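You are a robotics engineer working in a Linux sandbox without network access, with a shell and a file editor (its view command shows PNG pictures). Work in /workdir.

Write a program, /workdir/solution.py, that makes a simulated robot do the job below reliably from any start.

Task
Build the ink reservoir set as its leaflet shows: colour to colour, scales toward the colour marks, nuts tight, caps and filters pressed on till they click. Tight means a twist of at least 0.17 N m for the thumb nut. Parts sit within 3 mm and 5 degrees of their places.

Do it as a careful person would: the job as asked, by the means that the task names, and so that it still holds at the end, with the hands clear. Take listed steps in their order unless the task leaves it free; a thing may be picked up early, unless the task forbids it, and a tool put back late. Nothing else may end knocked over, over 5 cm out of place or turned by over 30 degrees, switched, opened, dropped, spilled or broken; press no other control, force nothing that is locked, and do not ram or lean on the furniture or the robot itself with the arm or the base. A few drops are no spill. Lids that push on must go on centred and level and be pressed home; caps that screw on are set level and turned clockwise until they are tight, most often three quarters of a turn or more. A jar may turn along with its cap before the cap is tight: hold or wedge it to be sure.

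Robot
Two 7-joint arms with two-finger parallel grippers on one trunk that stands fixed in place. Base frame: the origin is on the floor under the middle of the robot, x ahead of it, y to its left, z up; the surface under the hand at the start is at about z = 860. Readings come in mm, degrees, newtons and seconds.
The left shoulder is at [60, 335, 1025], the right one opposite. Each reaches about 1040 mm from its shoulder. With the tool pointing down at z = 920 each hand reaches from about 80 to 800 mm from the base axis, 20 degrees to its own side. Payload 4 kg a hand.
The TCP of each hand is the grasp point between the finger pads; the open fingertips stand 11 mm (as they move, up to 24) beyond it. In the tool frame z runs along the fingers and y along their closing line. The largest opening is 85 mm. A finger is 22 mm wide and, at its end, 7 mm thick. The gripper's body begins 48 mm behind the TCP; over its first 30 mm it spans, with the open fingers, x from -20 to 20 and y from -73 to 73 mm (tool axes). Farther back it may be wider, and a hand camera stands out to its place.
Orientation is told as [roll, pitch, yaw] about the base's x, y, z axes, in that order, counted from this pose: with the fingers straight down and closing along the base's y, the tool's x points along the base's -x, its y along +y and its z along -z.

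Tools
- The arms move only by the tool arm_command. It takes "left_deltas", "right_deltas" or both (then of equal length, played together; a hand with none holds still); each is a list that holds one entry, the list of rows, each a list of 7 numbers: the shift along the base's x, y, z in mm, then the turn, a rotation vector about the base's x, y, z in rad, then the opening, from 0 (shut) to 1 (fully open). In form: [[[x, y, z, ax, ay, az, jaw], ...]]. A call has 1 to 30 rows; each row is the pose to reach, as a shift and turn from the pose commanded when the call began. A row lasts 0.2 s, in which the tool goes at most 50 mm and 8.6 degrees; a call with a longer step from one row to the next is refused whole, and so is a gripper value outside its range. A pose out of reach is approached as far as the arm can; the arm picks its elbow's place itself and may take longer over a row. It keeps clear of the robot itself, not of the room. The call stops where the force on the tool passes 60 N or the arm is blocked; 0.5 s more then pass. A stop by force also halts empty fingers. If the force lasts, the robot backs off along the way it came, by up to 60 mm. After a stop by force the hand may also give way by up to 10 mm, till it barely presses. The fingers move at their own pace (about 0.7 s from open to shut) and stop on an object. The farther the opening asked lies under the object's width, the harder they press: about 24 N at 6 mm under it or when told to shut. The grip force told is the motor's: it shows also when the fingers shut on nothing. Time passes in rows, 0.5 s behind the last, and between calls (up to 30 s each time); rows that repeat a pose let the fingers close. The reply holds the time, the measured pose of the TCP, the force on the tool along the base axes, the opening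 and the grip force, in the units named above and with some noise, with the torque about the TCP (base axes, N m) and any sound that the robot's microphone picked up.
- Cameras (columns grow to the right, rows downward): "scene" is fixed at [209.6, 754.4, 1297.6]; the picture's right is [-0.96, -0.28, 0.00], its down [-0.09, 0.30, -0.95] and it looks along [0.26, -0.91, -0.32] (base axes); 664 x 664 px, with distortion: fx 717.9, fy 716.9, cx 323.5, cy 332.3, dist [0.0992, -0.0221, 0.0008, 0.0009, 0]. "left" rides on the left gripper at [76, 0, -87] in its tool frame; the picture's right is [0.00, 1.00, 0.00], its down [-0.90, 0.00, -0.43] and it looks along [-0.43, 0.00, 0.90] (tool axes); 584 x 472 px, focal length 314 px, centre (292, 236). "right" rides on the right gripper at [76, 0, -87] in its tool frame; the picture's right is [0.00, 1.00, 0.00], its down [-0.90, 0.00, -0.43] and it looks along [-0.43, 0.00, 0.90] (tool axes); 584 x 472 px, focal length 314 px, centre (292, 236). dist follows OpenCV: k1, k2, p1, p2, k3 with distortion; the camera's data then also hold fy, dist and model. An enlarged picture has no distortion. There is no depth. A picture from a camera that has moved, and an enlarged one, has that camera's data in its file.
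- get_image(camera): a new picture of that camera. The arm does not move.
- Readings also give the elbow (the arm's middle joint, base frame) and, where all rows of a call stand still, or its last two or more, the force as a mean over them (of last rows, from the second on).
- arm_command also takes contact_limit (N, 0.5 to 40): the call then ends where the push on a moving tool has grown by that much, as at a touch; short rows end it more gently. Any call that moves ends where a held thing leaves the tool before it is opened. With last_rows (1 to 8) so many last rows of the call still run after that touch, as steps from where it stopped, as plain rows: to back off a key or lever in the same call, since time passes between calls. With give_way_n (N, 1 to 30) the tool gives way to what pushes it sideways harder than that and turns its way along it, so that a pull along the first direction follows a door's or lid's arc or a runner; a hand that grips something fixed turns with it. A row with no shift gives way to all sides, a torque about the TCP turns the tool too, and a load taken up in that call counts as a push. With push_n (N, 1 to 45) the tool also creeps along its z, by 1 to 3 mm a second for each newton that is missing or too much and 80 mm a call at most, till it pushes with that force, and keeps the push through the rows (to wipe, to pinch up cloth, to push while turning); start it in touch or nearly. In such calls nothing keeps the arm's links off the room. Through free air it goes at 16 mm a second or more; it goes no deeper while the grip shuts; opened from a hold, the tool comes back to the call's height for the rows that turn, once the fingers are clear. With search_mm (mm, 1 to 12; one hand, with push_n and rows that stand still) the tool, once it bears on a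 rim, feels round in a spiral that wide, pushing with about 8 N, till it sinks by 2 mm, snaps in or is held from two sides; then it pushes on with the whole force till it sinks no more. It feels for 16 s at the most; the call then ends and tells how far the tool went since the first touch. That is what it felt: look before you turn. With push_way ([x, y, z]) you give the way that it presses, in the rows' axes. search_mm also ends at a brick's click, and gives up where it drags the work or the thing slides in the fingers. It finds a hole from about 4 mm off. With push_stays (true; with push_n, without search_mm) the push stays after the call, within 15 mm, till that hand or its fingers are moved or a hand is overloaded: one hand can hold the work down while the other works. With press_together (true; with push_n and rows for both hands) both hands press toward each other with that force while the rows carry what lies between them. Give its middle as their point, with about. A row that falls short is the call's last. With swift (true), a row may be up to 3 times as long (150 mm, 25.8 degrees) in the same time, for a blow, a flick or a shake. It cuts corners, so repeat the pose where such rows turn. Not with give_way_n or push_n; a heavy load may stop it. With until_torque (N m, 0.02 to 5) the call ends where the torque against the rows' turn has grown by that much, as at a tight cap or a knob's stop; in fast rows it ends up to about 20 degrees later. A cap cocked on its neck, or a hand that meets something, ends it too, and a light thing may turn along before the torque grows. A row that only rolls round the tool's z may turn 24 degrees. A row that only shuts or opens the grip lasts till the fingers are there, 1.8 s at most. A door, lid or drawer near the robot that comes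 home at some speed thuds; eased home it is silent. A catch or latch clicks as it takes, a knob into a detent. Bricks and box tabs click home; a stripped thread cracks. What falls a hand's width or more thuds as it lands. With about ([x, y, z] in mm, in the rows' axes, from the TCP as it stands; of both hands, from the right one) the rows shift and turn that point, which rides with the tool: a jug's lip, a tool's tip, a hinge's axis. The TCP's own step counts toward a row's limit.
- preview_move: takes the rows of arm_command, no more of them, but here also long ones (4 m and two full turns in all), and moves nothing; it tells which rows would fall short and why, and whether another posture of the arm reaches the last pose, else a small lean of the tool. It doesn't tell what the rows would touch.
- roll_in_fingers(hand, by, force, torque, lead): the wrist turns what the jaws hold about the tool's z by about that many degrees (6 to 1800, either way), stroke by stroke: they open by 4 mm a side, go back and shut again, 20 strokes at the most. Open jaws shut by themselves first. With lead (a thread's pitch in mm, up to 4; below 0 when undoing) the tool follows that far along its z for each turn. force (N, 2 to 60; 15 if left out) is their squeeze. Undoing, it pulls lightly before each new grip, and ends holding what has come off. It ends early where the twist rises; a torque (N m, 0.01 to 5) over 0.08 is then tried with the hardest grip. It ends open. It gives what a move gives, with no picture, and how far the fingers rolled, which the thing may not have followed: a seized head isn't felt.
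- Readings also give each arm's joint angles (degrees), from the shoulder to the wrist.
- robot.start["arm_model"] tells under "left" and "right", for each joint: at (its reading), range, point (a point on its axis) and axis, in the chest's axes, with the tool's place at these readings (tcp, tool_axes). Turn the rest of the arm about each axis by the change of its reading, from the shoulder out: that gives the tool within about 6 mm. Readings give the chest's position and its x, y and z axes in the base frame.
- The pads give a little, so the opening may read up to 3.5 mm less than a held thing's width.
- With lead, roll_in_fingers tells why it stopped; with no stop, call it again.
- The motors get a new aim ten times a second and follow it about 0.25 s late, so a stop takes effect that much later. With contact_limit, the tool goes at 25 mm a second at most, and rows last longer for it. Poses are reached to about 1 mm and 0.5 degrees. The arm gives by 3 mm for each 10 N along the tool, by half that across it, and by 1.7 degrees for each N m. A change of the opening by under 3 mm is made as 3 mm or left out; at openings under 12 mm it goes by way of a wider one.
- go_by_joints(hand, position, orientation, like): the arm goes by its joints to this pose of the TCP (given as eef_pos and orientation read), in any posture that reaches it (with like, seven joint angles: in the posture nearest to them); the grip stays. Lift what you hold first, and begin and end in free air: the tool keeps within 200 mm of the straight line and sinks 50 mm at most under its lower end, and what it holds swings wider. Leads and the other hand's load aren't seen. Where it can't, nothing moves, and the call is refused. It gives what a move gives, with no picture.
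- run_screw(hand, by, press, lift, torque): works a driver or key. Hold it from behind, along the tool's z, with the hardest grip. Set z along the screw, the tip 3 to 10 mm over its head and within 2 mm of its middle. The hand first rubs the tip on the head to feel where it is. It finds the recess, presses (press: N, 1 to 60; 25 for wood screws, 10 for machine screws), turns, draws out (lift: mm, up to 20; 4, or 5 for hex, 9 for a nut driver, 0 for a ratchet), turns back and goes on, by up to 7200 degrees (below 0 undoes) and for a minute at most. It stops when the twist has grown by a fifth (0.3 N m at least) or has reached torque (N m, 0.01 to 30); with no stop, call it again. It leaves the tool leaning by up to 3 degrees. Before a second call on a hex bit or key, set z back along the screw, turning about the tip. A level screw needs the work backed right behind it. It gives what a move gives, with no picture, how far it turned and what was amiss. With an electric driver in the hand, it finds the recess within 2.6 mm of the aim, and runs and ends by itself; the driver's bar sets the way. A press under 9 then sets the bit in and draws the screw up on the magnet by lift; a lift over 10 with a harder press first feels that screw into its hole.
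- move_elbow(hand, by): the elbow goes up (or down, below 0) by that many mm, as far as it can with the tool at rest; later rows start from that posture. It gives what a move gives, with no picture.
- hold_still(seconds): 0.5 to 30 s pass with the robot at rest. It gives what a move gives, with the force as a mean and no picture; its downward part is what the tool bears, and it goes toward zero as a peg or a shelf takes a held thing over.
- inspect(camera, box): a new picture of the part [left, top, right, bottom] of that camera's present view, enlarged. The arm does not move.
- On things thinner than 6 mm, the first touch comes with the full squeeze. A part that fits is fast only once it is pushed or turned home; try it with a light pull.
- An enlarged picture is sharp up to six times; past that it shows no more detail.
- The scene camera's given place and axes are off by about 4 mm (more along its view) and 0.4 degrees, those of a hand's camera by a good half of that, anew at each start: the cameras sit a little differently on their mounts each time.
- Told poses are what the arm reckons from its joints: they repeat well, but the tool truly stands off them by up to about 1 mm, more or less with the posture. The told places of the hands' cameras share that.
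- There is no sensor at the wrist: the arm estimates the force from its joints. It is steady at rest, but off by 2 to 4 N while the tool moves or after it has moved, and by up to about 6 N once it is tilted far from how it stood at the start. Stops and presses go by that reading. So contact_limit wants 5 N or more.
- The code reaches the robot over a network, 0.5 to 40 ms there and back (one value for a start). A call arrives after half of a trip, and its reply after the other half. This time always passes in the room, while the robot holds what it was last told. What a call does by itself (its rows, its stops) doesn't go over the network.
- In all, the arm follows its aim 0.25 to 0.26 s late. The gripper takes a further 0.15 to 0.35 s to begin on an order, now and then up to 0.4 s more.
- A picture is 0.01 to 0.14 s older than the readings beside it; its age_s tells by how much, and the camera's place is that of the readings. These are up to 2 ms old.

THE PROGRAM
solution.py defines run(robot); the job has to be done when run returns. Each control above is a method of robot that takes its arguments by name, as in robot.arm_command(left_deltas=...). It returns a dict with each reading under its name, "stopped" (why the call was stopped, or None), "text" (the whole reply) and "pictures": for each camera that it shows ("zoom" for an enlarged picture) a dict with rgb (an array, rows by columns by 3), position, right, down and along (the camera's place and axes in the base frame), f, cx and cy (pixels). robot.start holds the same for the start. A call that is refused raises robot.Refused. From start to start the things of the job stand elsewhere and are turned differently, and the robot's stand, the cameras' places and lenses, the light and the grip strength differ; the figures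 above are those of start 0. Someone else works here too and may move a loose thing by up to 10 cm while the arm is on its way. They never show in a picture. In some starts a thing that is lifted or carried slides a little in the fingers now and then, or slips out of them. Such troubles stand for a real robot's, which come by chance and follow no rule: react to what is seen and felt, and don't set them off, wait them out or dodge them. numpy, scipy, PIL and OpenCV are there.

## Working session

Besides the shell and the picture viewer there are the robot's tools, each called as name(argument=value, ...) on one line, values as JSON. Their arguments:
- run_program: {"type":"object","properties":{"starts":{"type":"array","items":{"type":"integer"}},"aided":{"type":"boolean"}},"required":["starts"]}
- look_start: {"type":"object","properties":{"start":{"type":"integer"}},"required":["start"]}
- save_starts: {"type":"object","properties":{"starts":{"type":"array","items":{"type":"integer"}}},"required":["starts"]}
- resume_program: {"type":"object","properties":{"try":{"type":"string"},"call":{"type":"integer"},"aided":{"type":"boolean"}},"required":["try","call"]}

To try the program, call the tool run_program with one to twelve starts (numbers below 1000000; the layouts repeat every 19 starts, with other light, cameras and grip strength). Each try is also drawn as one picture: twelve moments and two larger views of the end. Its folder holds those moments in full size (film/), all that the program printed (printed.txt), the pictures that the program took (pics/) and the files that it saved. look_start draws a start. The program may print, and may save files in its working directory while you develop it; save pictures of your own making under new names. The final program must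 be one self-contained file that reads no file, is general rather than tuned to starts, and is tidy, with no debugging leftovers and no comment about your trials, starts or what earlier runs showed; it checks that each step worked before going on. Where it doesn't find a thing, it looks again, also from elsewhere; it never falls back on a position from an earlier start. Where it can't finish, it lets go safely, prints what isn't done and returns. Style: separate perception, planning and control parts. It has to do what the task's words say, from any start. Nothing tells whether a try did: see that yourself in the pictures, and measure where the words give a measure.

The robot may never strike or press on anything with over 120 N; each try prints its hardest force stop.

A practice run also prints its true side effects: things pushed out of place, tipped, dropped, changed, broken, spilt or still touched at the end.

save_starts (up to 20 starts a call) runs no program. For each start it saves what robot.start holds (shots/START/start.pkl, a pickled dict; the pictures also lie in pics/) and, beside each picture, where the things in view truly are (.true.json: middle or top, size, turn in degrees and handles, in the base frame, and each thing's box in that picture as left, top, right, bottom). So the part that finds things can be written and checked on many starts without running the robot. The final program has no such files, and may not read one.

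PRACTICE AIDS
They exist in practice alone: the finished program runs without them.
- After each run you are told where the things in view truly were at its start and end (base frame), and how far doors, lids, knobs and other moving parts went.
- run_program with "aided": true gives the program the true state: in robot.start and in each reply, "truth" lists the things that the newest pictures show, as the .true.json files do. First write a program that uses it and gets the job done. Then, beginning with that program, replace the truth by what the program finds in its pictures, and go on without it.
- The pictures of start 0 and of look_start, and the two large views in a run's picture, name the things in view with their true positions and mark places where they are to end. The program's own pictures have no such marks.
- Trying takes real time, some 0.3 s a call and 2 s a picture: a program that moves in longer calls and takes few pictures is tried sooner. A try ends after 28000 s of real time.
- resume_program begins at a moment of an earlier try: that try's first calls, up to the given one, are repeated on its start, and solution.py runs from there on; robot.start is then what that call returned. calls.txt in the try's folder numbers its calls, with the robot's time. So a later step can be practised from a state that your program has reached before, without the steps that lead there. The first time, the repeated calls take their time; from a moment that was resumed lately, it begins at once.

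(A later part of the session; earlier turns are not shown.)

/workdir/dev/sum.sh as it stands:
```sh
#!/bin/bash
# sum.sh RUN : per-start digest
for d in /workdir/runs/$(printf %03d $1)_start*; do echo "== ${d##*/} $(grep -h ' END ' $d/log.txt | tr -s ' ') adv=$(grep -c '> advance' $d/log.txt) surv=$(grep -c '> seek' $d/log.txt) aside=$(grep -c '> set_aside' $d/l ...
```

```bash
cd /workdir && cat src/50_control.py src/60_bench.py
```

```text
# ======================================================================================
# Control: one arm with its fingers and its camera
# ======================================================================================

class Trouble(Exception):
    """A step did not go as planned."""


class Arm:
    def __init__(self, robot, side):
        self.robot, self.side = robot, side
        self.opening = FULL_OPENING
        self.mount = np.eye(4)          # the camera's error on its mount
        self.bias = np.zeros(3)         # brings this arm's camera into line with the other's
        self.offsets = []               # how far the camera's told place has lain from where the readings put it
        self.gains = np.ones(3, np.float32)
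        self.clicks = 0
        self.stalled = True             # its joints may not be set as the planning expects
        self._read(robot.start)

    @property
    def correction(self):
        """What is added to a reading of the tool's place."""
        return self.bias + (np.median(self.offsets, 0) if self.offsets else 0)

    @property
    def eye(self):
        return moved(self.pose, CAMERA_MOUNT[:3, 3])

    @property
    def gripping(self):
        """Whether something keeps the fingers from the opening asked."""
        return self.width > self.opening + 0.6

    def _read(self, reply):
        turn = Rotation.from_euler("xyz", reply[f"{self.side}_orientation"], degrees=True)
        self.reading = frame(reply[f"{self.side}_eef_pos"]) @ nudge(np.r_[0, 0, 0, turn.as_rotvec(degrees=True)]) @ DOWN
        self.pose = shifted(self.reading, self.correction)
        self.width, self.joints = reply[f"{self.side}_grip_width"], reply[f"{self.side}_joint angles"]
        heard = [line for line in reply["text"].splitlines() if line.startswith("heard")]
        self.clicks += any("snap" in line or "click" in line for line in heard)

    def _command(self, steps, **options):
        """Runs rows of shifts and rotation vectors; returns why they were stopped, if they were."""
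        rows = [[*map(float, step), self.opening / FULL_OPENING] for step in steps]
        try:
            reply = self.robot.arm_command(**{f"{self.side}_deltas": [rows]}, **options)
        except self.robot.Refused as refusal:
            raise Trouble(f"the {self.side} arm refused a move: {refusal}") from refusal
        self._read(reply)
        return reply["stopped"]

    @staticmethod
    def _step(start, end):
        return np.r_[end[:3, 3] - start[:3, 3], Rotation.from_matrix(end[:3, :3] @ start[:3, :3].T).as_rotvec()]

    def error(self, goal):
        """Millimetres and degrees between the tool and this pose."""
        step = self._step(self.pose, goal)
        return np.linalg.norm(step[:3]), np.degrees(np.linalg.norm(step[3:]))

    def _move(self, steps):
        stopped = self._command(steps)
        if stopped:
            raise Trouble(f"the {self.side} arm was {stopped}")

    def follow(self, waypoints, pace=38.0):
        """Goes through the waypoints (as `coordinates` gives them), coming to rest at each."""
        for goal in waypoints:
            count = np.inf
            while count > 24:
                start = coordinates(self.side, self.pose)
                way = goal - start
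                count = int(max(np.linalg.norm(way[:3]) / pace, np.abs(way[3:]).sum() / 7.5)) + 1
                poses = [pose_at(start + way * i / count) for i in range(1, (count if count <= 24 else 18) + 1)]
                self._move([self._step(self.pose, pose) for pose in poses])
                if max(self.error(poses[-1])) > 5:
                    self.settle(poses[-1])

    def go_by_joints(self, goal, like):
        """Goes through free air to the goal, in the posture nearest to these angles."""
        turn = Rotation.from_matrix((goal @ DOWN)[:3, :3]).as_euler("xyz", degrees=True)
        try:
            self._read(self.robot.go_by_joints(hand=self.side, position=(goal[:3, 3] - self.correction).tolist(),
                                               orientation=turn.tolist(), like=like))
        except self.robot.Refused as refusal:
            print(f"The {self.side} arm stays as it is: {refusal}")
        self.stalled = max(self.error(goal)) > 10

    def settle(self, goal, tolerance=0.45):
        """Closes in on a nearby pose in free air."""
        for _ in range(3):
            distance, angle = self.error(goal)
            if distance < tolerance and angle < 0.8 * tolerance:
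                return
            count = int(max(distance / 15, angle / 5)) + 1
            if count > 12:
                break
            step = self._step(self.pose, goal)
            self._move([step * min(i / count, 1) for i in range(1, count + 2)])
        if max(self.error(goal)) > 3:
            self.stalled = True
            raise Trouble(f"the {self.side} arm does not reach its place")

    def rise(self, height):
        """Goes straight up, in more than one call if a push has left the arm's aim well under the tool."""
        level = self.pose[2, 3] + height
        for _ in range(4):
            left = level - self.pose[2, 3]
            if left > 1.5:
                count = int(left / 12) + 1
                self._move([[0, 0, left * i / count, 0, 0, 0] for i in range(1, count + 1)])

    def lower(self, level, limit):
        """Goes straight down to this height or to a touch of `limit` newtons; returns the height left."""
        for attempt in range(4):
            before = self.pose[2, 3]
            count = int(np.clip((before - level) / 2.5, 2, 30))
            stopped = self._command([[0, 0, (level - before) * i / count, 0, 0, 0] for i in range(1, count + 1)],
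                                    contact_limit=limit)
            if not stopped or self.pose[2, 3] < level + 2.5 or (attempt and before - self.pose[2, 3] < 1):
                break
        return self.pose[2, 3] - level

    def push(self, force, seconds=1.2, search=None):
        """Presses straight down, feeling round for the hole if `search` gives a width."""
        options = {"search_mm": search} if search else {}
        self._command([np.zeros(6)] * int(seconds / 0.2), push_n=force, push_way=[0, 0, -1], **options)

    def twist(self, centre, angle, sink=0.0, torque=None):
        """Turns about the vertical through `centre` (clockwise below 0); returns the angle left if `torque` stops it."""
        count = int(abs(angle) / 8) + 1
        poses = [frame(centre - UP * sink * share, angle * share) @ frame(-centre) @ self.pose
                 for share in np.arange(1, count + 1) / count]
        steps = [self._step(self.pose, pose) for pose in poses]
        if torque is None:
            self._move(steps)
        elif self._command(steps, until_torque=torque):
            return np.sign(angle) * self.error(poses[-1])[1]
        return 0.0

    def wait(self):
        """Lets the tool and the fingers come to rest; a stop halts the fingers, so they are told again."""
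        for _ in range(3):
            if not self._command([np.zeros(6)]):
                break

    def set_fingers(self, opening):
        if opening != self.opening:
            self.opening = opening
            self.wait()

    def picture(self, point=None, radius=None):
        """The camera's whole view, or an enlargement that spans `radius` millimetres round the point."""
        if point is None:
            reply = self.robot.get_image(camera=self.side)
        else:
            whole = View(np.zeros((*CAMERA_SIZE[::-1], 0)), self.pose @ CAMERA_MOUNT @ self.mount,
                         CAMERA_FOCAL, CAMERA_SIZE / 2)
            half = CAMERA_SIZE / 2 * np.clip(radius * whole.scale(point) / (CAMERA_SIZE[1] / 2), 1 / 6, 1)
            middle = np.clip(whole.project(point), half, CAMERA_SIZE - half)
            reply = self.robot.inspect(camera=self.side, box=[int(round(v)) for v in (*middle - half, *middle + half)])
        return self.view(reply["pictures"][self.side if point is None else "zoom"])

    def view(self, picture):
        self.offsets.append(picture["position"] - moved(self.reading, CAMERA_MOUNT[:3, 3]))
        camera = frame(picture["position"] + self.bias)
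        camera[:3, :3] = Rotation.from_matrix(np.transpose([picture[k] for k in ("right", "down", "along")])).as_matrix()
        image = cv2.GaussianBlur(picture["rgb"].astype(np.float32), (0, 0), 0.7) * self.gains
        fingers = finger_shape(int(round(max(self.width, 0)))).at(camera @ inverse(CAMERA_MOUNT))
        return View(image, camera @ self.mount, picture["f"], (picture["cx"] - 0.5, picture["cy"] - 0.5), fingers)

# ======================================================================================
# Control: both arms at the bench, and looking about
# ======================================================================================

PARKED_POSES = {side: tool_pose((440, 520 * sign, 1080), 110 * sign) for side, sign in SIDES.items()}
PARKED_JOINTS = [-28, 16, 0, 82, 0, 82, 96]
FREE_AIR = 1050.0


class Bench:
    """Moves the arms safely and keeps the picture of the world up to date."""

    def __init__(self, robot):
        self.arms = {side: Arm(robot, side) for side in SIDES}
        self.arm = self.arms["right"]
        self.last_seen = {}
        self.unseen = np.zeros((0, 3))      # points on the bench that a search has still to see
        self.world = World(frame((600, 0, TABLE_HEIGHT - TABLE_TOP)))

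    # ---- moving ----

    def route(self, side, start, goal, opening, part=None, held=None):
        """A way for the hand, empty or holding the part; None if there is none."""
        load = (cloud(part.shape.at(held), 6),) if part else ()
        router = Router(side, start, hand_clouds(int(max(opening, 0))) + load, self.world.scenery(without=[part]))
        return router.route(goal, stay_high=not part)

    def travel(self, arm, goal):
        part = next((part for part in self.world.parts if part.grip and part.grip.side == arm.side), None)
        route = self.route(arm.side, arm.pose, goal, arm.width, part, part and part.grip.held)
        if route is None:
            raise Trouble(f"there is no way for the {arm.side} hand")
        arm.follow(route)

    def park(self, side):
        arm = self.arms[side]
        if max(arm.error(PARKED_POSES[side])) > 12:
            self.travel(arm, PARKED_POSES[side])
            if np.abs(np.subtract(arm.joints, PARKED_JOINTS)).max() > 55:
                arm.go_by_joints(PARKED_POSES[side], PARKED_JOINTS)

    def reset_stalled(self):
        """Takes each stalled arm up into free air, and from there by its joints to its parking place."""
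        for side, arm in list(self.arms.items()) * 2:
            x, _, z = arm.pose[:3, 3]
            if arm.stalled and (z < FREE_AIR or x > 600):
                try:
                    self.travel(arm, shifted(arm.pose, [min(480 - x, 0), 0, max(FREE_AIR + 40 - z, 0)]))
                except Trouble as trouble:
                    print(f"Could not draw back: {trouble}.")
            if arm.stalled and arm.pose[2, 3] > FREE_AIR:
                arm.go_by_joints(PARKED_POSES[side], PARKED_JOINTS)

    def use(self, side):
        """The arm of this side, with the other one out of its way."""
        self.park("left" if side == "right" else "right")
        self.arm = self.arms[side]
        return self.arm

    def sides_for(self, point):
        return sorted(SIDES, key=lambda side: -SIDES[side] * point[1] - 120 * (side == self.arm.side))

    def stand_to_see(self, point, sides=None, **wishes):
        """Brings a camera to where it sees the point; returns its arm, or None."""
        for side in sides or self.sides_for(point):
            arm = self.arms[side]
            for pose in islice(viewpoints(side, point, self.world.scenery(), **wishes), 4):
                route = self.route(side, arm.pose, pose, arm.width)
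                if route is None:
                    continue
                try:
                    self.use(side).follow(route)
                except Trouble as trouble:
                    print(f"Looking from elsewhere: {trouble}.")
                    self.reset_stalled()
                    continue
                arm.set_fingers(FULL_OPENING)
                arm.wait()
                return arm
        return None

    # ---- getting to know the carrier and the cameras ----

    def find_carrier(self):
        best = best_of(*(find_carrier(arm.picture()) for arm in self.arms.values()))
        self.reset_stalled()
        for x, y in product((600, 500, 700), (0, -120, 120)):
            if best.score <= LIKELY and self.stand_to_see(np.array([x, y, TABLE_HEIGHT]), distance=330):
                best = best_of(best, find_carrier(self.arm.picture()))
        if best.score <= LIKELY:
            raise Trouble("the carrier is not to be found")
        self.world = World(best.pose)

    def calibrate(self, side):
        """Finds the camera's place on its mount and its colour cast; returns the carrier's pose as it sees it."""
        sign, carrier, fits = SIDES[side], self.world.carrier, []
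        point = moved(carrier, (0, 25 * sign, 10))
        for yaw in (0, 90, 180, 265):
            if self.stand_to_see(point, [side], yaws=sign * (yaw + np.array([0, 15, -15, 30])), distance=235):
                fit = refit_carrier(self.arm.picture(point, 95), carrier)
                fits += [fit] if fit.support > 0.3 else []
        if len(fits) < 2:
            raise Trouble(f"the {side} camera does not see the carrier well")
        self.arm.gains = grey_gains(fits)
        self.arm.mount, carrier = calibrate_mount(fits)
        return carrier

    def read_marks(self):
        """Notes which ink belongs in which bay."""
        votes, eyes, carrier = 0, [], self.world.carrier
        for side in self.sides_for(carrier[:3, 3]) * 2:
            yaws = SIDES[side] * np.array([0, 15, 30, 330])
            if self.stand_to_see(moved(carrier, (-60, 0, 0)), [side], yaws=yaws, avoid=eyes):
                eyes.append(self.arm.eye)
                votes = votes + read_marks(self.arm.picture(moved(carrier, (-30, 0, 8)), 90), carrier)
                bays, inks = linear_sum_assignment(-votes)
                if np.sort(votes[bays, inks])[1] > 0.4:
                    self.world.bays = {INKS[ink]: BAYS[bay] for bay, ink in zip(bays, inks)}
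                    return
        raise Trouble("the colour marks cannot be read")

    def get_to_know(self):
        self.find_carrier()
        self.world = World(self.calibrate("left"))
        self.arms["right"].bias = (self.world.carrier - self.calibrate("right"))[:3, 3] * [1, 1, 0]
        self.arm.wait()
        self.read_marks()
        self.survey()

    # ---- keeping track of the parts ----

    def close_look(self, part):
        view = self.arm.picture(part.middle, 0.6 * max(part.kind.size) + 20)
        return look_at(view, part, part.middle, self.world)

    def check(self, part, strict=True):
        """Looks closely at a loose part. One that does not show is forgotten, if `strict` or if seen only once."""
        look = self.close_look(part)
        earlier = [Look(view, part.middle, look.grain) for view in part.views
                   if angle_between(view.eye - part.middle, look.view.eye - part.middle) > 12]
        for looks in ([[look, *earlier[:2]]] if earlier else []) + [[look]]:
            sighting = track(looks, part, self.world)
            if sighting.score > (SURE if len(looks) > 1 or not strict else LIKELY):
                part.pose, part.views = sighting.pose, tuple(look.view for look in looks)
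                return True
        if strict or len(part.views) < 2:
            part.forget()
        return False

    def worth_a_look(self, part, view):
        """Whether this view would tell more of a loose part than those before."""
        distance = np.linalg.norm(view.eye - part.middle)
        if distance > 380 or not view.contains(part.middle, 35) or not is_exposed(view, part, self.world):
            return False
        nearest = min((np.linalg.norm(old.eye - part.middle) for old in part.views), default=1e3)
        angles = [angle_between(old.eye - part.middle, view.eye - part.middle) for old in part.views]
        return distance < 0.6 * nearest or (len(angles) == 1 and angles[0] > 20)

    def look_around(self, threshold=SURE, margin=100, known=None):
        """From where the hand stands, notices loose parts that have moved and finds missing ones."""
        world, view = self.world, self.arm.picture()
        look = Look(view, view.on_level(view.centre, world.carrier[2, 3]), 0.1)
        for part in [part for part in world.loose() if part is not known]:
            absent = looks_absent(look, part, world)
            if absent or self.worth_a_look(part, view):
                self.check(part, strict=absent)
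        for large, paints in product((True, False), PAINT_GROUPS):
            tried = []
            for point in unexplained(look, world, paints, large, margin):
                wanted = [part for part in world.missing() if part.kind is not BAR and (part.kind is RESERVOIR) == large
                          and (part.paint in paints or (part.kind is FILTER and "white" in paints))]
                if not wanted or len(tried) > 5:
                    break
                if all(np.linalg.norm(point - other) > 20 for other in tried) and world.things().distance(point[None]) > -1:
                    tried.append(point)
                    self.identify(point, wanted, large, threshold)
        self.unseen = self.unseen[~in_plain_sight(view, self.unseen, world)]

    def identify(self, point, wanted, large, threshold):
        """Looks closely at a blob and notes the wanted part that it turns out to be."""
        view, found = self.arm.picture(point, 85 if large else 36), []
        distinct = {(part.kind, part.paint): part for part in wanted}.values()
        looks = {part: [look_at(view, part, point, self.world)] for part in distinct}
        for usual in (True, False):
            found += [(locate(looks[part], part, view.project(point), 30 if large else 13, self.world, usual), part)
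                      for part in distinct]
            sighting, part = max(found, key=lambda entry: entry[0].rank)
            if sighting.score > (SURE if large else 0.7):
                break
        sighting = settled(looks[part], part, sighting, self.world)
        if sighting.score > threshold:
            part.pose, part.views = sighting.pose, (looks[part][0].view,)

    def search(self, part, view, points, reach, usual, threshold=SURE):
        """Tries the part's shape about each of these points; returns whether it was found."""
        looks = [look_at(view, part, np.mean(points, 0), self.world)]
        best = best_of(*(locate(looks, part, view.project(point), reach, self.world, usual) for point in points))
        if best.score > threshold:
            part.pose, part.views = settled(looks, part, best, self.world).pose, (looks[0].view,)
        return best.score > threshold

    def find_bar(self, bar):
        rests, eyes = moved(self.world.tray, (BAR_RESTS_X, 0, BAR_RESTS_TOP + 4)), []
        around = [rests + [x, y, 0] for x, y in product((0, -50, 50, -100, 100, 150), (0, -50, 50, -100, 100))]
        for points, usual in (([rests], True), (around, True), (around, False)):
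            if self.stand_to_see(rests, distance=280 if len(points) == 1 else 340, avoid=eyes):
                eyes.append(self.arm.eye)
                view = self.arm.picture(rests, 130) if len(points) == 1 else self.arm.picture()
                if self.search(bar, view, points, 32, usual):
                    return

    def comb_carrier(self, part, near, eyes, threshold):
        """Searches on the carrier and on what stands in it, where a small part's colour may not stand out."""
        world = self.world
        height = BAR_TOP if all(reservoir.fitted for reservoir in world.of_kind(RESERVOIR)) else 6
        middles = [moved(world.carrier, (0, y, height)) for y in (*BAYS, *(y for _, y in POSTS))]
        for middle in sorted(middles, key=lambda point: np.linalg.norm(point - near)):
            used = eyes.setdefault(middle.tobytes(), [])
            if self.stand_to_see(middle, distance=200, avoid=used):
                used.append(self.arm.eye)
                view = self.arm.picture(middle, 50)
                points = [middle + [x, y, 0] for x, y in product((-22, 0, 22), (-13, 13))]
                if any(self.search(part, view, points, 14, usual, threshold) for usual in (True, False)):
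                    return

    def look_at_spot(self, point, eyes, threshold=SURE, margin=130):
        """Looks around at the point, from a place that is not among the `eyes` used for it before."""
        used = [eye for spot, eye in eyes if np.linalg.norm(spot - point) < 60]
        if self.stand_to_see(point, avoid=used):
            eyes.append((point, self.arm.eye))
            self.look_around(threshold, margin)
        self.unseen = self.unseen[np.linalg.norm(self.unseen - point, axis=1) > 30]

    def look_over(self, near, eyes, done, threshold=SURE):
        """Looks at what is still unseen, wide stretches and those about `near` first, until `done()`."""
        while len(self.unseen) and not done():
            worth = 1 + 10 * np.exp(-(np.linalg.norm(self.unseen - near, axis=1) / 150) ** 2)
            closeness = np.exp(-(np.linalg.norm(self.unseen[:, None] - self.unseen, axis=-1) / 80) ** 2)
            self.look_at_spot(self.unseen[np.argmax(closeness @ worth)], eyes, threshold)

    def survey(self):
        """Looks over the tray, and then into the corners if parts are missing."""
        world, eyes = self.world, []
        self.find_bar(*world.of_kind(BAR))
        for x, y in ((-120, -200), (20, -200), (-140, 0), (20, 0), (-120, 190), (20, 190)):
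            self.look_at_spot(moved(world.tray, (x, y, 0)), eyes, margin=20)
        self.unseen = world.patches()
        self.look_over(world.tray[:3, 3], eyes, lambda: all(part.kind is BAR for part in world.missing()))

    def seek(self, part):
        """Looks for a missing part, first where it was last seen, then everywhere and less and less choosily."""
        if part.kind is BAR:
            return self.find_bar(part)
        near, eyes, combed = self.last_seen.get(part, self.world.carrier[:3, 3]), [], {}
        alike = [other for other in self.world.missing() if (other.kind, other.paint) == (part.kind, part.paint)]

        def found():
            return any(other.pose is not None for other in alike)

        for threshold in (SURE, 0.5, 0.45, 0.4):
            self.unseen = self.world.patches()
            for _ in range(2):
                if not found():
                    self.look_at_spot(near, eyes, threshold)
            self.look_over(near, eyes, found, threshold)
            if not found() and part.kind is not RESERVOIR:
                self.comb_carrier(part, near, combed, threshold)
```

```bash
cd /workdir && cat src/70_job.py
```

```text
# ======================================================================================
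# The job: handling the parts, and the leaflet's steps
# ======================================================================================

class Handler(Bench):
    """Takes parts, carries them and sets them down."""

    def __init__(self, robot):
        super().__init__(robot)
        self.attempts = Counter()
        self.felt_width = 0.0       # the opening that the held part last gave

    def plan(self, part, places):
        """A cheap transfer of the part to one of the places that has routes, or None.

        After failures it tries other grips, and makes do with less and less room.
        """
        failures, found = max(self.attempts[part] - 2, 0), []
        scenery = self.world.scenery(without=[part])
        plans = (islice(transfers(part, places, scenery, self.arm.side, slack), 12)
                 for slack in sorted({0.0, min(0.5 * failures, 2.5)}))
        for plan in chain.from_iterable(plans):
            grip = plan.grip
            over_pick = shifted(plan.pick, UP * pick_rise(part, plan.pick, grip.width))
            over_place = shifted(plan.place, UP * hover_height(part.kind))
            if (self.route(grip.side, self.arms[grip.side].pose, over_pick, grip.coming)
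                    and self.route(grip.side, plan.pick, over_place, grip.width, part, grip.held)):
                found.append(plan)
            if len(found) > failures % 4:
                break
        return found[-1] if found else None

    def approach(self, part, plan):
        """Goes over the part and looks at it; returns the grip's pose, or None if the plan no longer suits."""
        arm, grip, before = self.use(plan.grip.side), plan.grip, part.pose
        over = shifted(plan.pick, UP * pick_rise(part, plan.pick, grip.width))
        hidden = view_cost(over, moved(before, UP * part.kind.size[2]), self.world.things(without=[part])) > 1
        if hidden and self.stand_to_see(part.middle, [arm.side], distance=190) and not self.stays(part):
            return None
        arm.set_fingers(min(arm.opening, grip.coming))
        self.travel(arm, over)
        arm.set_fingers(grip.coming)
        arm.wait()
        if not hidden and not self.stays(part):
            return None
        pick = displacement(part.kind, before, part.pose) @ plan.pick
        fits = pick_cost(part, grip, pick, self.world.scenery(without=[part]), slack=0.7) is not None
        return pick if fits else None

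    def stays(self, part):
        """Looks at the part and around it; returns whether it is still about where it was."""
        before = part.pose
        self.check(part)
        self.look_around(known=part)
        return part.pose is not None and difference(part.kind, before, part.pose) < 5

    def take(self, part, grip, pick):
        """Comes straight down on the part and shuts the fingers on it."""
        arm, rise = self.arm, pick_rise(part, pick, grip.width)
        arm.settle(shifted(pick, UP * rise))
        if arm.lower(pick[2, 3], 10) > 1.5:
            arm.rise(pick[2, 3] + rise - arm.pose[2, 3])
            raise Trouble(f"the fingers met something beside the {part}")
        arm.set_fingers(part.kind.squeeze)
        arm.wait()
        part.forget()
        if not (arm.gripping and -4.5 < arm.width - grip.width < 2.5):
            arm.set_fingers(max(grip.coming, arm.width + 4))
            arm.rise(rise)
            raise Trouble(f"the fingers did not get the {part} right")
        part.grip, self.felt_width = grip, arm.width
        self.see_held(part, lifted=False)

    def see_held(self, part, lifted=True):
        """Notes how the part now sits in the fingers."""
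        arm, held = self.arm, part.grip.held
        if not arm.gripping:
            raise Trouble(f"the {part} has slipped out of the fingers")
        middle = moved(arm.pose @ held, UP * part.kind.size[2] / 2)
        view = arm.picture(middle, 0.5 * max(part.kind.size) + 14).among(self.world.things().near(middle, 200))
        sighting = fit_held(view, part, arm.pose, arm.width, lifted)
        if sighting.score > LIKELY:
            part.grip = part.grip._replace(held=sighting.pose)
        if abs(arm.width - self.felt_width) > part.kind.give:
            part.grip, self.felt_width = part.grip._replace(width=max(arm.width, part.grip.width)), arm.width
            raise Trouble(f"the {part} has shifted in the fingers")

    def carry(self, part, places, plan=None):
        """Carries the held part to just over one of the places, minding slips; returns its pose when placed."""
        arm = self.arm
        held, place = (plan.grip.held, plan.place) if plan else (None, None)
        for _ in range(6):
            if held is None or difference(part.kind, held, part.grip.held) > 2.5:
                choice = best_place(part, part.grip, places, self.world.scenery(), slack=1.2)
                if choice is None:
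                    raise Trouble(f"the {part} cannot be set down as it is held")
                held, place = part.grip.held, choice[1]
            over = shifted(place, UP * hover_height(part.kind))
            route = self.route(arm.side, arm.pose, over, part.grip.width, part, part.grip.held)
            if route is None:
                raise Trouble(f"there is no way to carry the {part}")
            for waypoint in route:
                arm.follow([waypoint], 26)
                self.see_held(part)
                if difference(part.kind, held, part.grip.held) > 2.5:
                    break
            else:
                return place @ held
        raise Trouble(f"the {part} keeps sliding in the fingers")

    def let_go(self, part):
        """Opens the fingers and rises; the part stays where it is."""
        arm = self.arm
        grip = part.grip
        part.forget()
        part.pose = arm.pose @ grip.held
        arm.set_fingers(grip.leaving)
        arm.rise(pick_rise(part, arm.pose, grip.width))
        arm.wait()

    def table_places(self, part):
        return resting_places(part, self.world.spare_spots(), self.world.scenery(without=[part]))

    def put_down(self, part, plan=None):
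        """Sets the held part down on the table."""
        place = self.carry(part, self.table_places(part), plan) @ inverse(part.grip.held)
        self.arm.settle(shifted(place, UP * hover_height(part.kind)))
        self.arm.lower(place[2, 3] - 0.5, 6)
        self.let_go(part)
        self.check(part)

    def set_aside(self, part):
        """Moves a loose part to a free spot, nearer to upright if it is not; returns whether there was a way."""
        plan = self.plan(part, self.table_places(part))
        pick = self.approach(part, plan) if plan else None
        if pick is not None:
            self.take(part, plan.grip, pick)
            self.put_down(part, plan)
        return plan is not None

    def free(self, part):
        """Makes a part that cannot go straight to its seat easier to take."""
        neighbours = [(other.shape.at(other.pose).distance(part.middle[None])[0], index, other)
                      for index, other in enumerate(self.world.loose()) if other is not part]
        for other in [part] + [other for gap, _, other in sorted(neighbours) if gap < max(part.kind.size) + 60]:
            if self.set_aside(other):
                return
        self.look_again(part)
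        raise Trouble(f"there is no way to take the {part}")

    def look_again(self, part):
        """Looks at a part from elsewhere, and forgets it unless two views agree on it."""
        if self.stand_to_see(part.middle, avoid=[view.eye for view in part.views], distance=220):
            if self.check(part) and len(part.views) < 2:
                part.forget()
            self.look_around()

    def leave(self, part):
        """Sets the held part down on whatever lies straight under it."""
        foot = np.concatenate(part.shape.at(self.arm.pose @ part.grip.held).corners())[:, 2].min()
        self.arm.lower(self.arm.pose[2, 3] - foot + self.world.levels().min(), 6)
        self.let_go(part)
        self.check(part)

    def recover(self):
        """Frees the hand after a step that failed."""
        arm = self.arm
        self.reset_stalled()
        for part, release in product(self.world.parts, (self.put_down, self.put_down, self.leave)):
            for _ in range(2 if part.grip else 0):
                arm.wait()
            if part.grip and not arm.gripping:
                part.forget()
                self.last_seen[part] = np.r_[arm.pose[:2, 3], self.world.carrier[2, 3]]
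            elif part.grip:
                try:
                    release(part)
                except Trouble as trouble:
                    print(f"Still holding the {part}: {trouble}.")


class Builder(Handler):
    """Goes through the leaflet."""

    ATTEMPTS = 30

    def candidates(self, kind, slot):
        """The parts that may go to this slot; if one is there already, that one alone."""
        parts = [part for part in self.world.of_kind(kind) if part.paint == slot or part.paint not in INKS]
        return [part for part in parts if part.slot == slot] or [part for part in parts if not part.fitted]

    def undone(self):
        """For each stage in turn, its kind and the slots still to be done."""
        stages = [(kind, [slot for slot in slots if not any(part.fast for part in self.candidates(kind, slot))])
                  for kind, slots in STAGES]
        return [(kind, slots) for kind, slots in stages if slots]

    def build(self):
        while self.undone():
            kind, slots = self.undone()[0]
            self.attempts[kind] += 1
            if self.attempts[kind] > self.ATTEMPTS:
                raise Trouble(f"a {kind.name} will not go to its place")
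            try:
                self.recover()
                if not self.clear_ahead(kind):
                    self.advance(kind, slots)
            except Trouble as trouble:
                print(f"Trying again: {trouble}.")

    def clear_ahead(self, kind):
        """Moves a later part that lies on the set, or that the reservoirs would wall in; returns whether there was one."""
        scenery = self.world.finished().scenery()
        for part in self.world.loose():
            if part.kind is not kind and self.attempts[part] < 7 and (
                    self.world.lies_on_set(part) or (kind is RESERVOIR and not is_handy(part, scenery))):
                self.attempts[part] += 1
                self.free(part)
                return True
        return False

    def choose(self, kind, slots):
        """The part and slot to do next, with the transfer if there is one."""
        def pairs():
            return [(part, slot) for slot in slots for part in self.candidates(kind, slot) if part.pose is not None]

        if not pairs():
            self.seek(max(self.candidates(kind, slots[0]), key=lambda part: part in self.last_seen))
        if not pairs():
            raise Trouble(f"a {kind.name} is not to be found")
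        for part, slot in pairs():
            if self.sits(part, slot) or self.is_cocked(part, slot):
                return part, slot, None
        options, astray = [], [pair for pair in pairs() if self.world.lies_on_set(pair[0])]
        for part, slot in sorted(astray or pairs(), key=lambda pair: self.attempts[pair[0]]):
            if all(part is not tried for _, tried, _, _ in options):
                places = seat_places(kind, self.world.seat(kind, slot))
                plan = self.plan(part, places) if lean(part.pose) < 40 else None
                options.append(((plan.cost if plan else 1e3) + 3 * self.attempts[part], part, slot, plan))
                if options[-1][0] < (6 if kind.round else 1.5):
                    break
        return min(options, key=lambda option: option[0])[1:]

    def advance(self, kind, slots):
        """Fits one more part of this kind, or clears the way for that."""
        part, slot, plan = self.choose(kind, slots)
        cocked = self.is_cocked(part, slot)
        self.attempts[part] += 1
        self.last_seen[part] = part.middle
        if not (cocked or self.sits(part, slot)):
            if plan is None:
                return self.free(part)
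            if kind is RESERVOIR and self.attempts[part] % 3 == 0:
                self.confirm(*self.candidates(SEAL, slot), slot)
            pick = self.approach(part, plan)
            if pick is None:
                return
            self.take(part, plan.grip, pick)
            self.insert(part, slot, plan)
        part.slot = slot
        if kind is NUT:
            self.tighten(part)
        elif cocked or (kind.clicks and not part.fast):
            self.press(part)
        part.fast = True

    def sits(self, part, slot):
        """Whether the part is on its seat, home or not."""
        error = inverse(self.world.seat(part.kind, slot)) @ part.pose
        play = THREAD if part.kind is NUT else 0
        error[2, 3] -= np.clip(error[2, 3], -play, 0)
        return difference(part.kind, np.eye(4), error) < 3

    def is_cocked(self, part, slot):
        """Whether the part is a seal that has caught on its spigot, so that a press may still take it home."""
        offset = moved(inverse(self.world.seat(part.kind, slot)), part.middle)
        return (part.kind is SEAL and self.attempts[part] % 4 < 3 and not self.sits(part, slot)
                and np.hypot(*offset[:2]) < 4.5 and lean(part.pose) < 35)

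    def align(self, part, slot):
        """Looks at what the part goes on; returns the motion by which that lies off its noted place."""
        arm, world = self.arm, self.world
        seat = world.seat(part.kind, slot)
        owner = world.reservoir(slot) if part.kind in (CAP, FILTER) else None
        shape, pose = (owner.shape, owner.pose) if owner else (carrier_shape(), world.carrier)
        others = world.things(without=[owner or "carrier"]) + part.shape.at(arm.pose @ part.grip.held)
        view = arm.picture(moved(seat, UP * part.kind.entry), 45 if owner or part.kind is NUT else 75).among(others)
        fit = fit_shape([view], shape, pose, (1.5, 1.5, 0.1, 0, 0, 0.1))
        if fit.support < 0.25:
            return np.eye(4)
        if owner:
            owner.pose = fit.pose
        else:
            world.move_carrier(fit.pose)
        return fit.pose @ inverse(pose)

    def insert(self, part, slot, plan):
        """Carries the held part to its seat, sets it on and lets go."""
        arm, kind = self.arm, part.kind
        for _ in range(3):
            goal = self.carry(part, seat_places(kind, self.world.seat(kind, slot)), plan)
            place = self.align(part, slot) @ goal @ inverse(part.grip.held)
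            plan = plan._replace(grip=part.grip, place=place)
            arm.settle(shifted(place, UP * (kind.entry + 4)))
            clicks, level = arm.clicks, place[2, 3]
            arm.lower(level - (3.5 if kind is RESERVOIR else 0.5), min(kind.push, 10))
            if arm.pose[2, 3] > level + (1.5 if kind is SEAL else 2.5):
                arm.push(kind.push, search=2 if kind is NUT else 3)
            if arm.pose[2, 3] < level + 2.5 or arm.clicks > clicks:
                if kind.clicks and arm.clicks == clicks:
                    arm.push(kind.push, 2)
                self.let_go(part)
                part.fast = kind.clicks and arm.clicks > clicks
                return self.confirm(part, slot)
            arm.rise(level + hover_height(kind) - arm.pose[2, 3])
            arm.wait()
            self.see_held(part)
        raise Trouble(f"the {part} does not go on")

    def confirm(self, part, slot, sunk=0.0):
        """Checks by eye that the part is on its seat, or `sunk` millimetres down its thread."""
        seat, eyes = self.world.seat(part.kind, slot) @ frame(-UP * sunk), []
        expected = displacement(part.kind, part.pose, seat) @ part.pose if part.pose is not None else seat
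        for _ in range(3):
            part.pose = expected
            sighting = see_seated(self.close_look(part), part)
            if sighting.score > SURE:
                part.pose = sighting.pose
                if self.sits(part, slot):
                    return
            eyes.append(self.arm.eye)
            self.stand_to_see(moved(seat, UP * part.kind.size[2]), avoid=eyes, distance=200)
        self.last_seen[part], part.slot, part.fast = part.middle, None, False
        self.check(part)
        raise Trouble(f"the {part} is not on its seat")

    def press(self, part):
        """Presses a part home with the shut fingertips."""
        scenery, seat, options = self.world.scenery(without=[part]), self.world.seat(part.kind, part.slot), []
        for cost, grip in pressing_grips(part.kind):
            choice = best_place(part, grip, seat_places(part.kind, seat), scenery)
            options += [(cost + choice[0] + (grip.side != self.arm.side), grip.side, choice[1])] if choice else []
        if not options:
            raise Trouble(f"the {part} cannot be pressed")
        _, side, pose = min(options, key=lambda option: option[0])
        arm = self.use(side)
        arm.set_fingers(0.0)
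        self.travel(arm, shifted(pose, UP * 20))
        arm.settle(shifted(pose, UP * 14))
        touched = arm.lower(pose[2, 3] - 4, 8) > 0.5
        for share in (0.4, 0.7, 1) if touched else ():
            arm.push(share * FIRM_PUSH, 1.6)
        arm.rise(25)
        arm.set_fingers(part.kind.size[0] + 9)
        self.confirm(part, part.slot)
        if not touched:
            raise Trouble(f"the fingertips missed the {part}")

    def tighten(self, nut):
        """Runs a nut down its stud stroke by stroke, and on until it holds against the hardest grip."""
        home = self.world.seat(NUT, nut.slot) @ frame(-UP * THREAD)
        strokes = screw_strokes(home, self.world.scenery(without=[nut]), self.arm.side)
        if not strokes:
            raise Trouble("a nut cannot be reached")
        stroke = strokes[0]
        self.surround(nut, stroke)
        needed = 360 * (max(nut.pose[2, 3] - home[2, 3], 0) / PITCH + 1.2)
        for turned in np.arange(0, needed + 720, stroke.arc):
            resisted = self.turn(nut, stroke, home[2, 3], testing=turned >= needed - stroke.arc)
            if resisted:
                break
            self.arm.twist(nut.pose[:3, 3], stroke.arc)
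        self.arm.rise(22)
        self.arm.wait()
        self.confirm(nut, nut.slot, THREAD)
        if not resisted:
            raise Trouble("a nut does not come tight")

    def surround(self, nut, stroke):
        """Brings the open fingers down round a nut that sits on its stud."""
        arm = self.use(stroke.side)
        arm.set_fingers(STROKE_OPENING)
        self.travel(arm, shifted(stroke.start(nut), UP * 22))
        arm.wait()
        sighting = see_seated(self.close_look(nut), nut)
        if sighting.score > LIKELY:
            nut.pose = frame([*sighting.pose[:2, 3], nut.pose[2, 3]])
        arm.settle(shifted(stroke.start(nut), UP * 20))
        if arm.lower(stroke.start(nut)[2, 3], 10) > 1.5:
            raise Trouble("the fingers met something beside a nut")

    def turn(self, nut, stroke, floor, testing):
        """One stroke on the nut, ending with open fingers; if `testing`, tells whether it felt tight."""
        arm, centre = self.arm, nut.pose[:3, 3]
        sink = np.clip(centre[2] - floor, 0, PITCH * stroke.arc / 360)
        arm.settle(stroke.start(nut))
        try:
            arm.set_fingers(0.0)
            if abs(arm.width - NUT.size[0]) > 2.5:
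                raise Trouble("the fingers did not get a nut right")
            left = arm.twist(centre, -stroke.arc, sink, TIGHT_TWIST if testing else None)
            if left:
                arm.twist(centre, left)
        finally:
            arm.set_fingers(STROKE_OPENING)
        nut.pose = shifted(nut.pose, -UP * sink)
        return bool(left)

    def finish(self):
        """Lets go of whatever is held and draws the hands back from the set."""
        self.recover()
        for arm in sorted(self.arms.values(), key=lambda arm: arm is not self.arm):
            try:
                self.travel(arm, tool_pose((410, 230 * SIDES[arm.side], 1150), 0))
            except Trouble as trouble:
                print(f"Could not withdraw: {trouble}.")


def run(robot):
    builder = Builder(robot)
    try:
        builder.get_to_know()
        builder.build()
    except Trouble as trouble:
        print(f"Giving up: {trouble}.")
    builder.finish()
    for kind, slots in builder.undone():
        print(f"Not done: {len(slots)} x {kind.name}.")
```

```bash
cd /workdir && dev/sum.sh 35 8 | cut -c1-200 | head -90
```

```text
== 035_start23  970 1425 END real 1174 s adv=20 surv=1 aside=0 press=0
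      1 STOP stopped in row 5 (right hand): it sank and bears again, or is held from two sides
      1 STOP stopped in row 4 (right hand): the held thing left the tool
      1 PRINT Trying again: the right arm was stopped in row 4 (right hand): the held thing left the tool; the command
== 035_start40  997 1423 END real 1146 s adv=21 surv=0 aside=1 press=1
      2 STOP stopped in row 5 (right hand): it sank and bears again, or is held from two sides
      1 PRINT Trying again: the port seal is not on its seat.
== 035_start42 3263 6340 END real 3846 s adv=41 surv=23 aside=25 press=0
      4 PRINT Trying again: there is no way to take the pink filler cap.
      3 PRINT Trying again: the fingers did not get the pink filler cap right.
      2 STOP stopped in row 5 (right hand): it sank and bears again, or is held from two sides
      1 PRINT Not done: 4 x vent filter.
      1 PRINT Not done: 1 x filler cap.
      1 PRINT Giving up: a filler cap will not go to its place.
== 035_start44 1036 1549 END real 1305 s adv=24 surv=1 aside=3 press=0
      1 STOP stopped in row 6 (left hand): the held thing left the tool
      1 STOP stopped in row 5 (right hand): it sank and bears again, or is held from two sides
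      1 STOP stopped in row 5 (left hand): it sank and bears again, or is held from two sides
      1 PRINT Trying again: there is no way to take the port seal.
      1 PRINT Trying again: the left arm was stopped in row 6 (left hand): the held thing left the tool; the commanded
== 035_start47 1010 1496 END real 1170 s adv=19 surv=0 aside=2 press=0
      1 STOP stopped in row 5 (right hand): it sank and bears again, or is held from two sides
== 035_start49 1081 1674 END real 1417 s adv=46 surv=0 aside=26 press=1
     26 PRINT Trying again: there is no way to take the black vent filter.
      1 TXT heard: thud
      1 STOP stopped in row 5 (right hand): it sank and bears again, or is held from two sides
      1 PRINT Trying again: the black vent filter is not on its seat.
      1 PRINT Not done: 1 x vent filter.
      1 PRINT Giving up: a vent filter will not go to its place.
```

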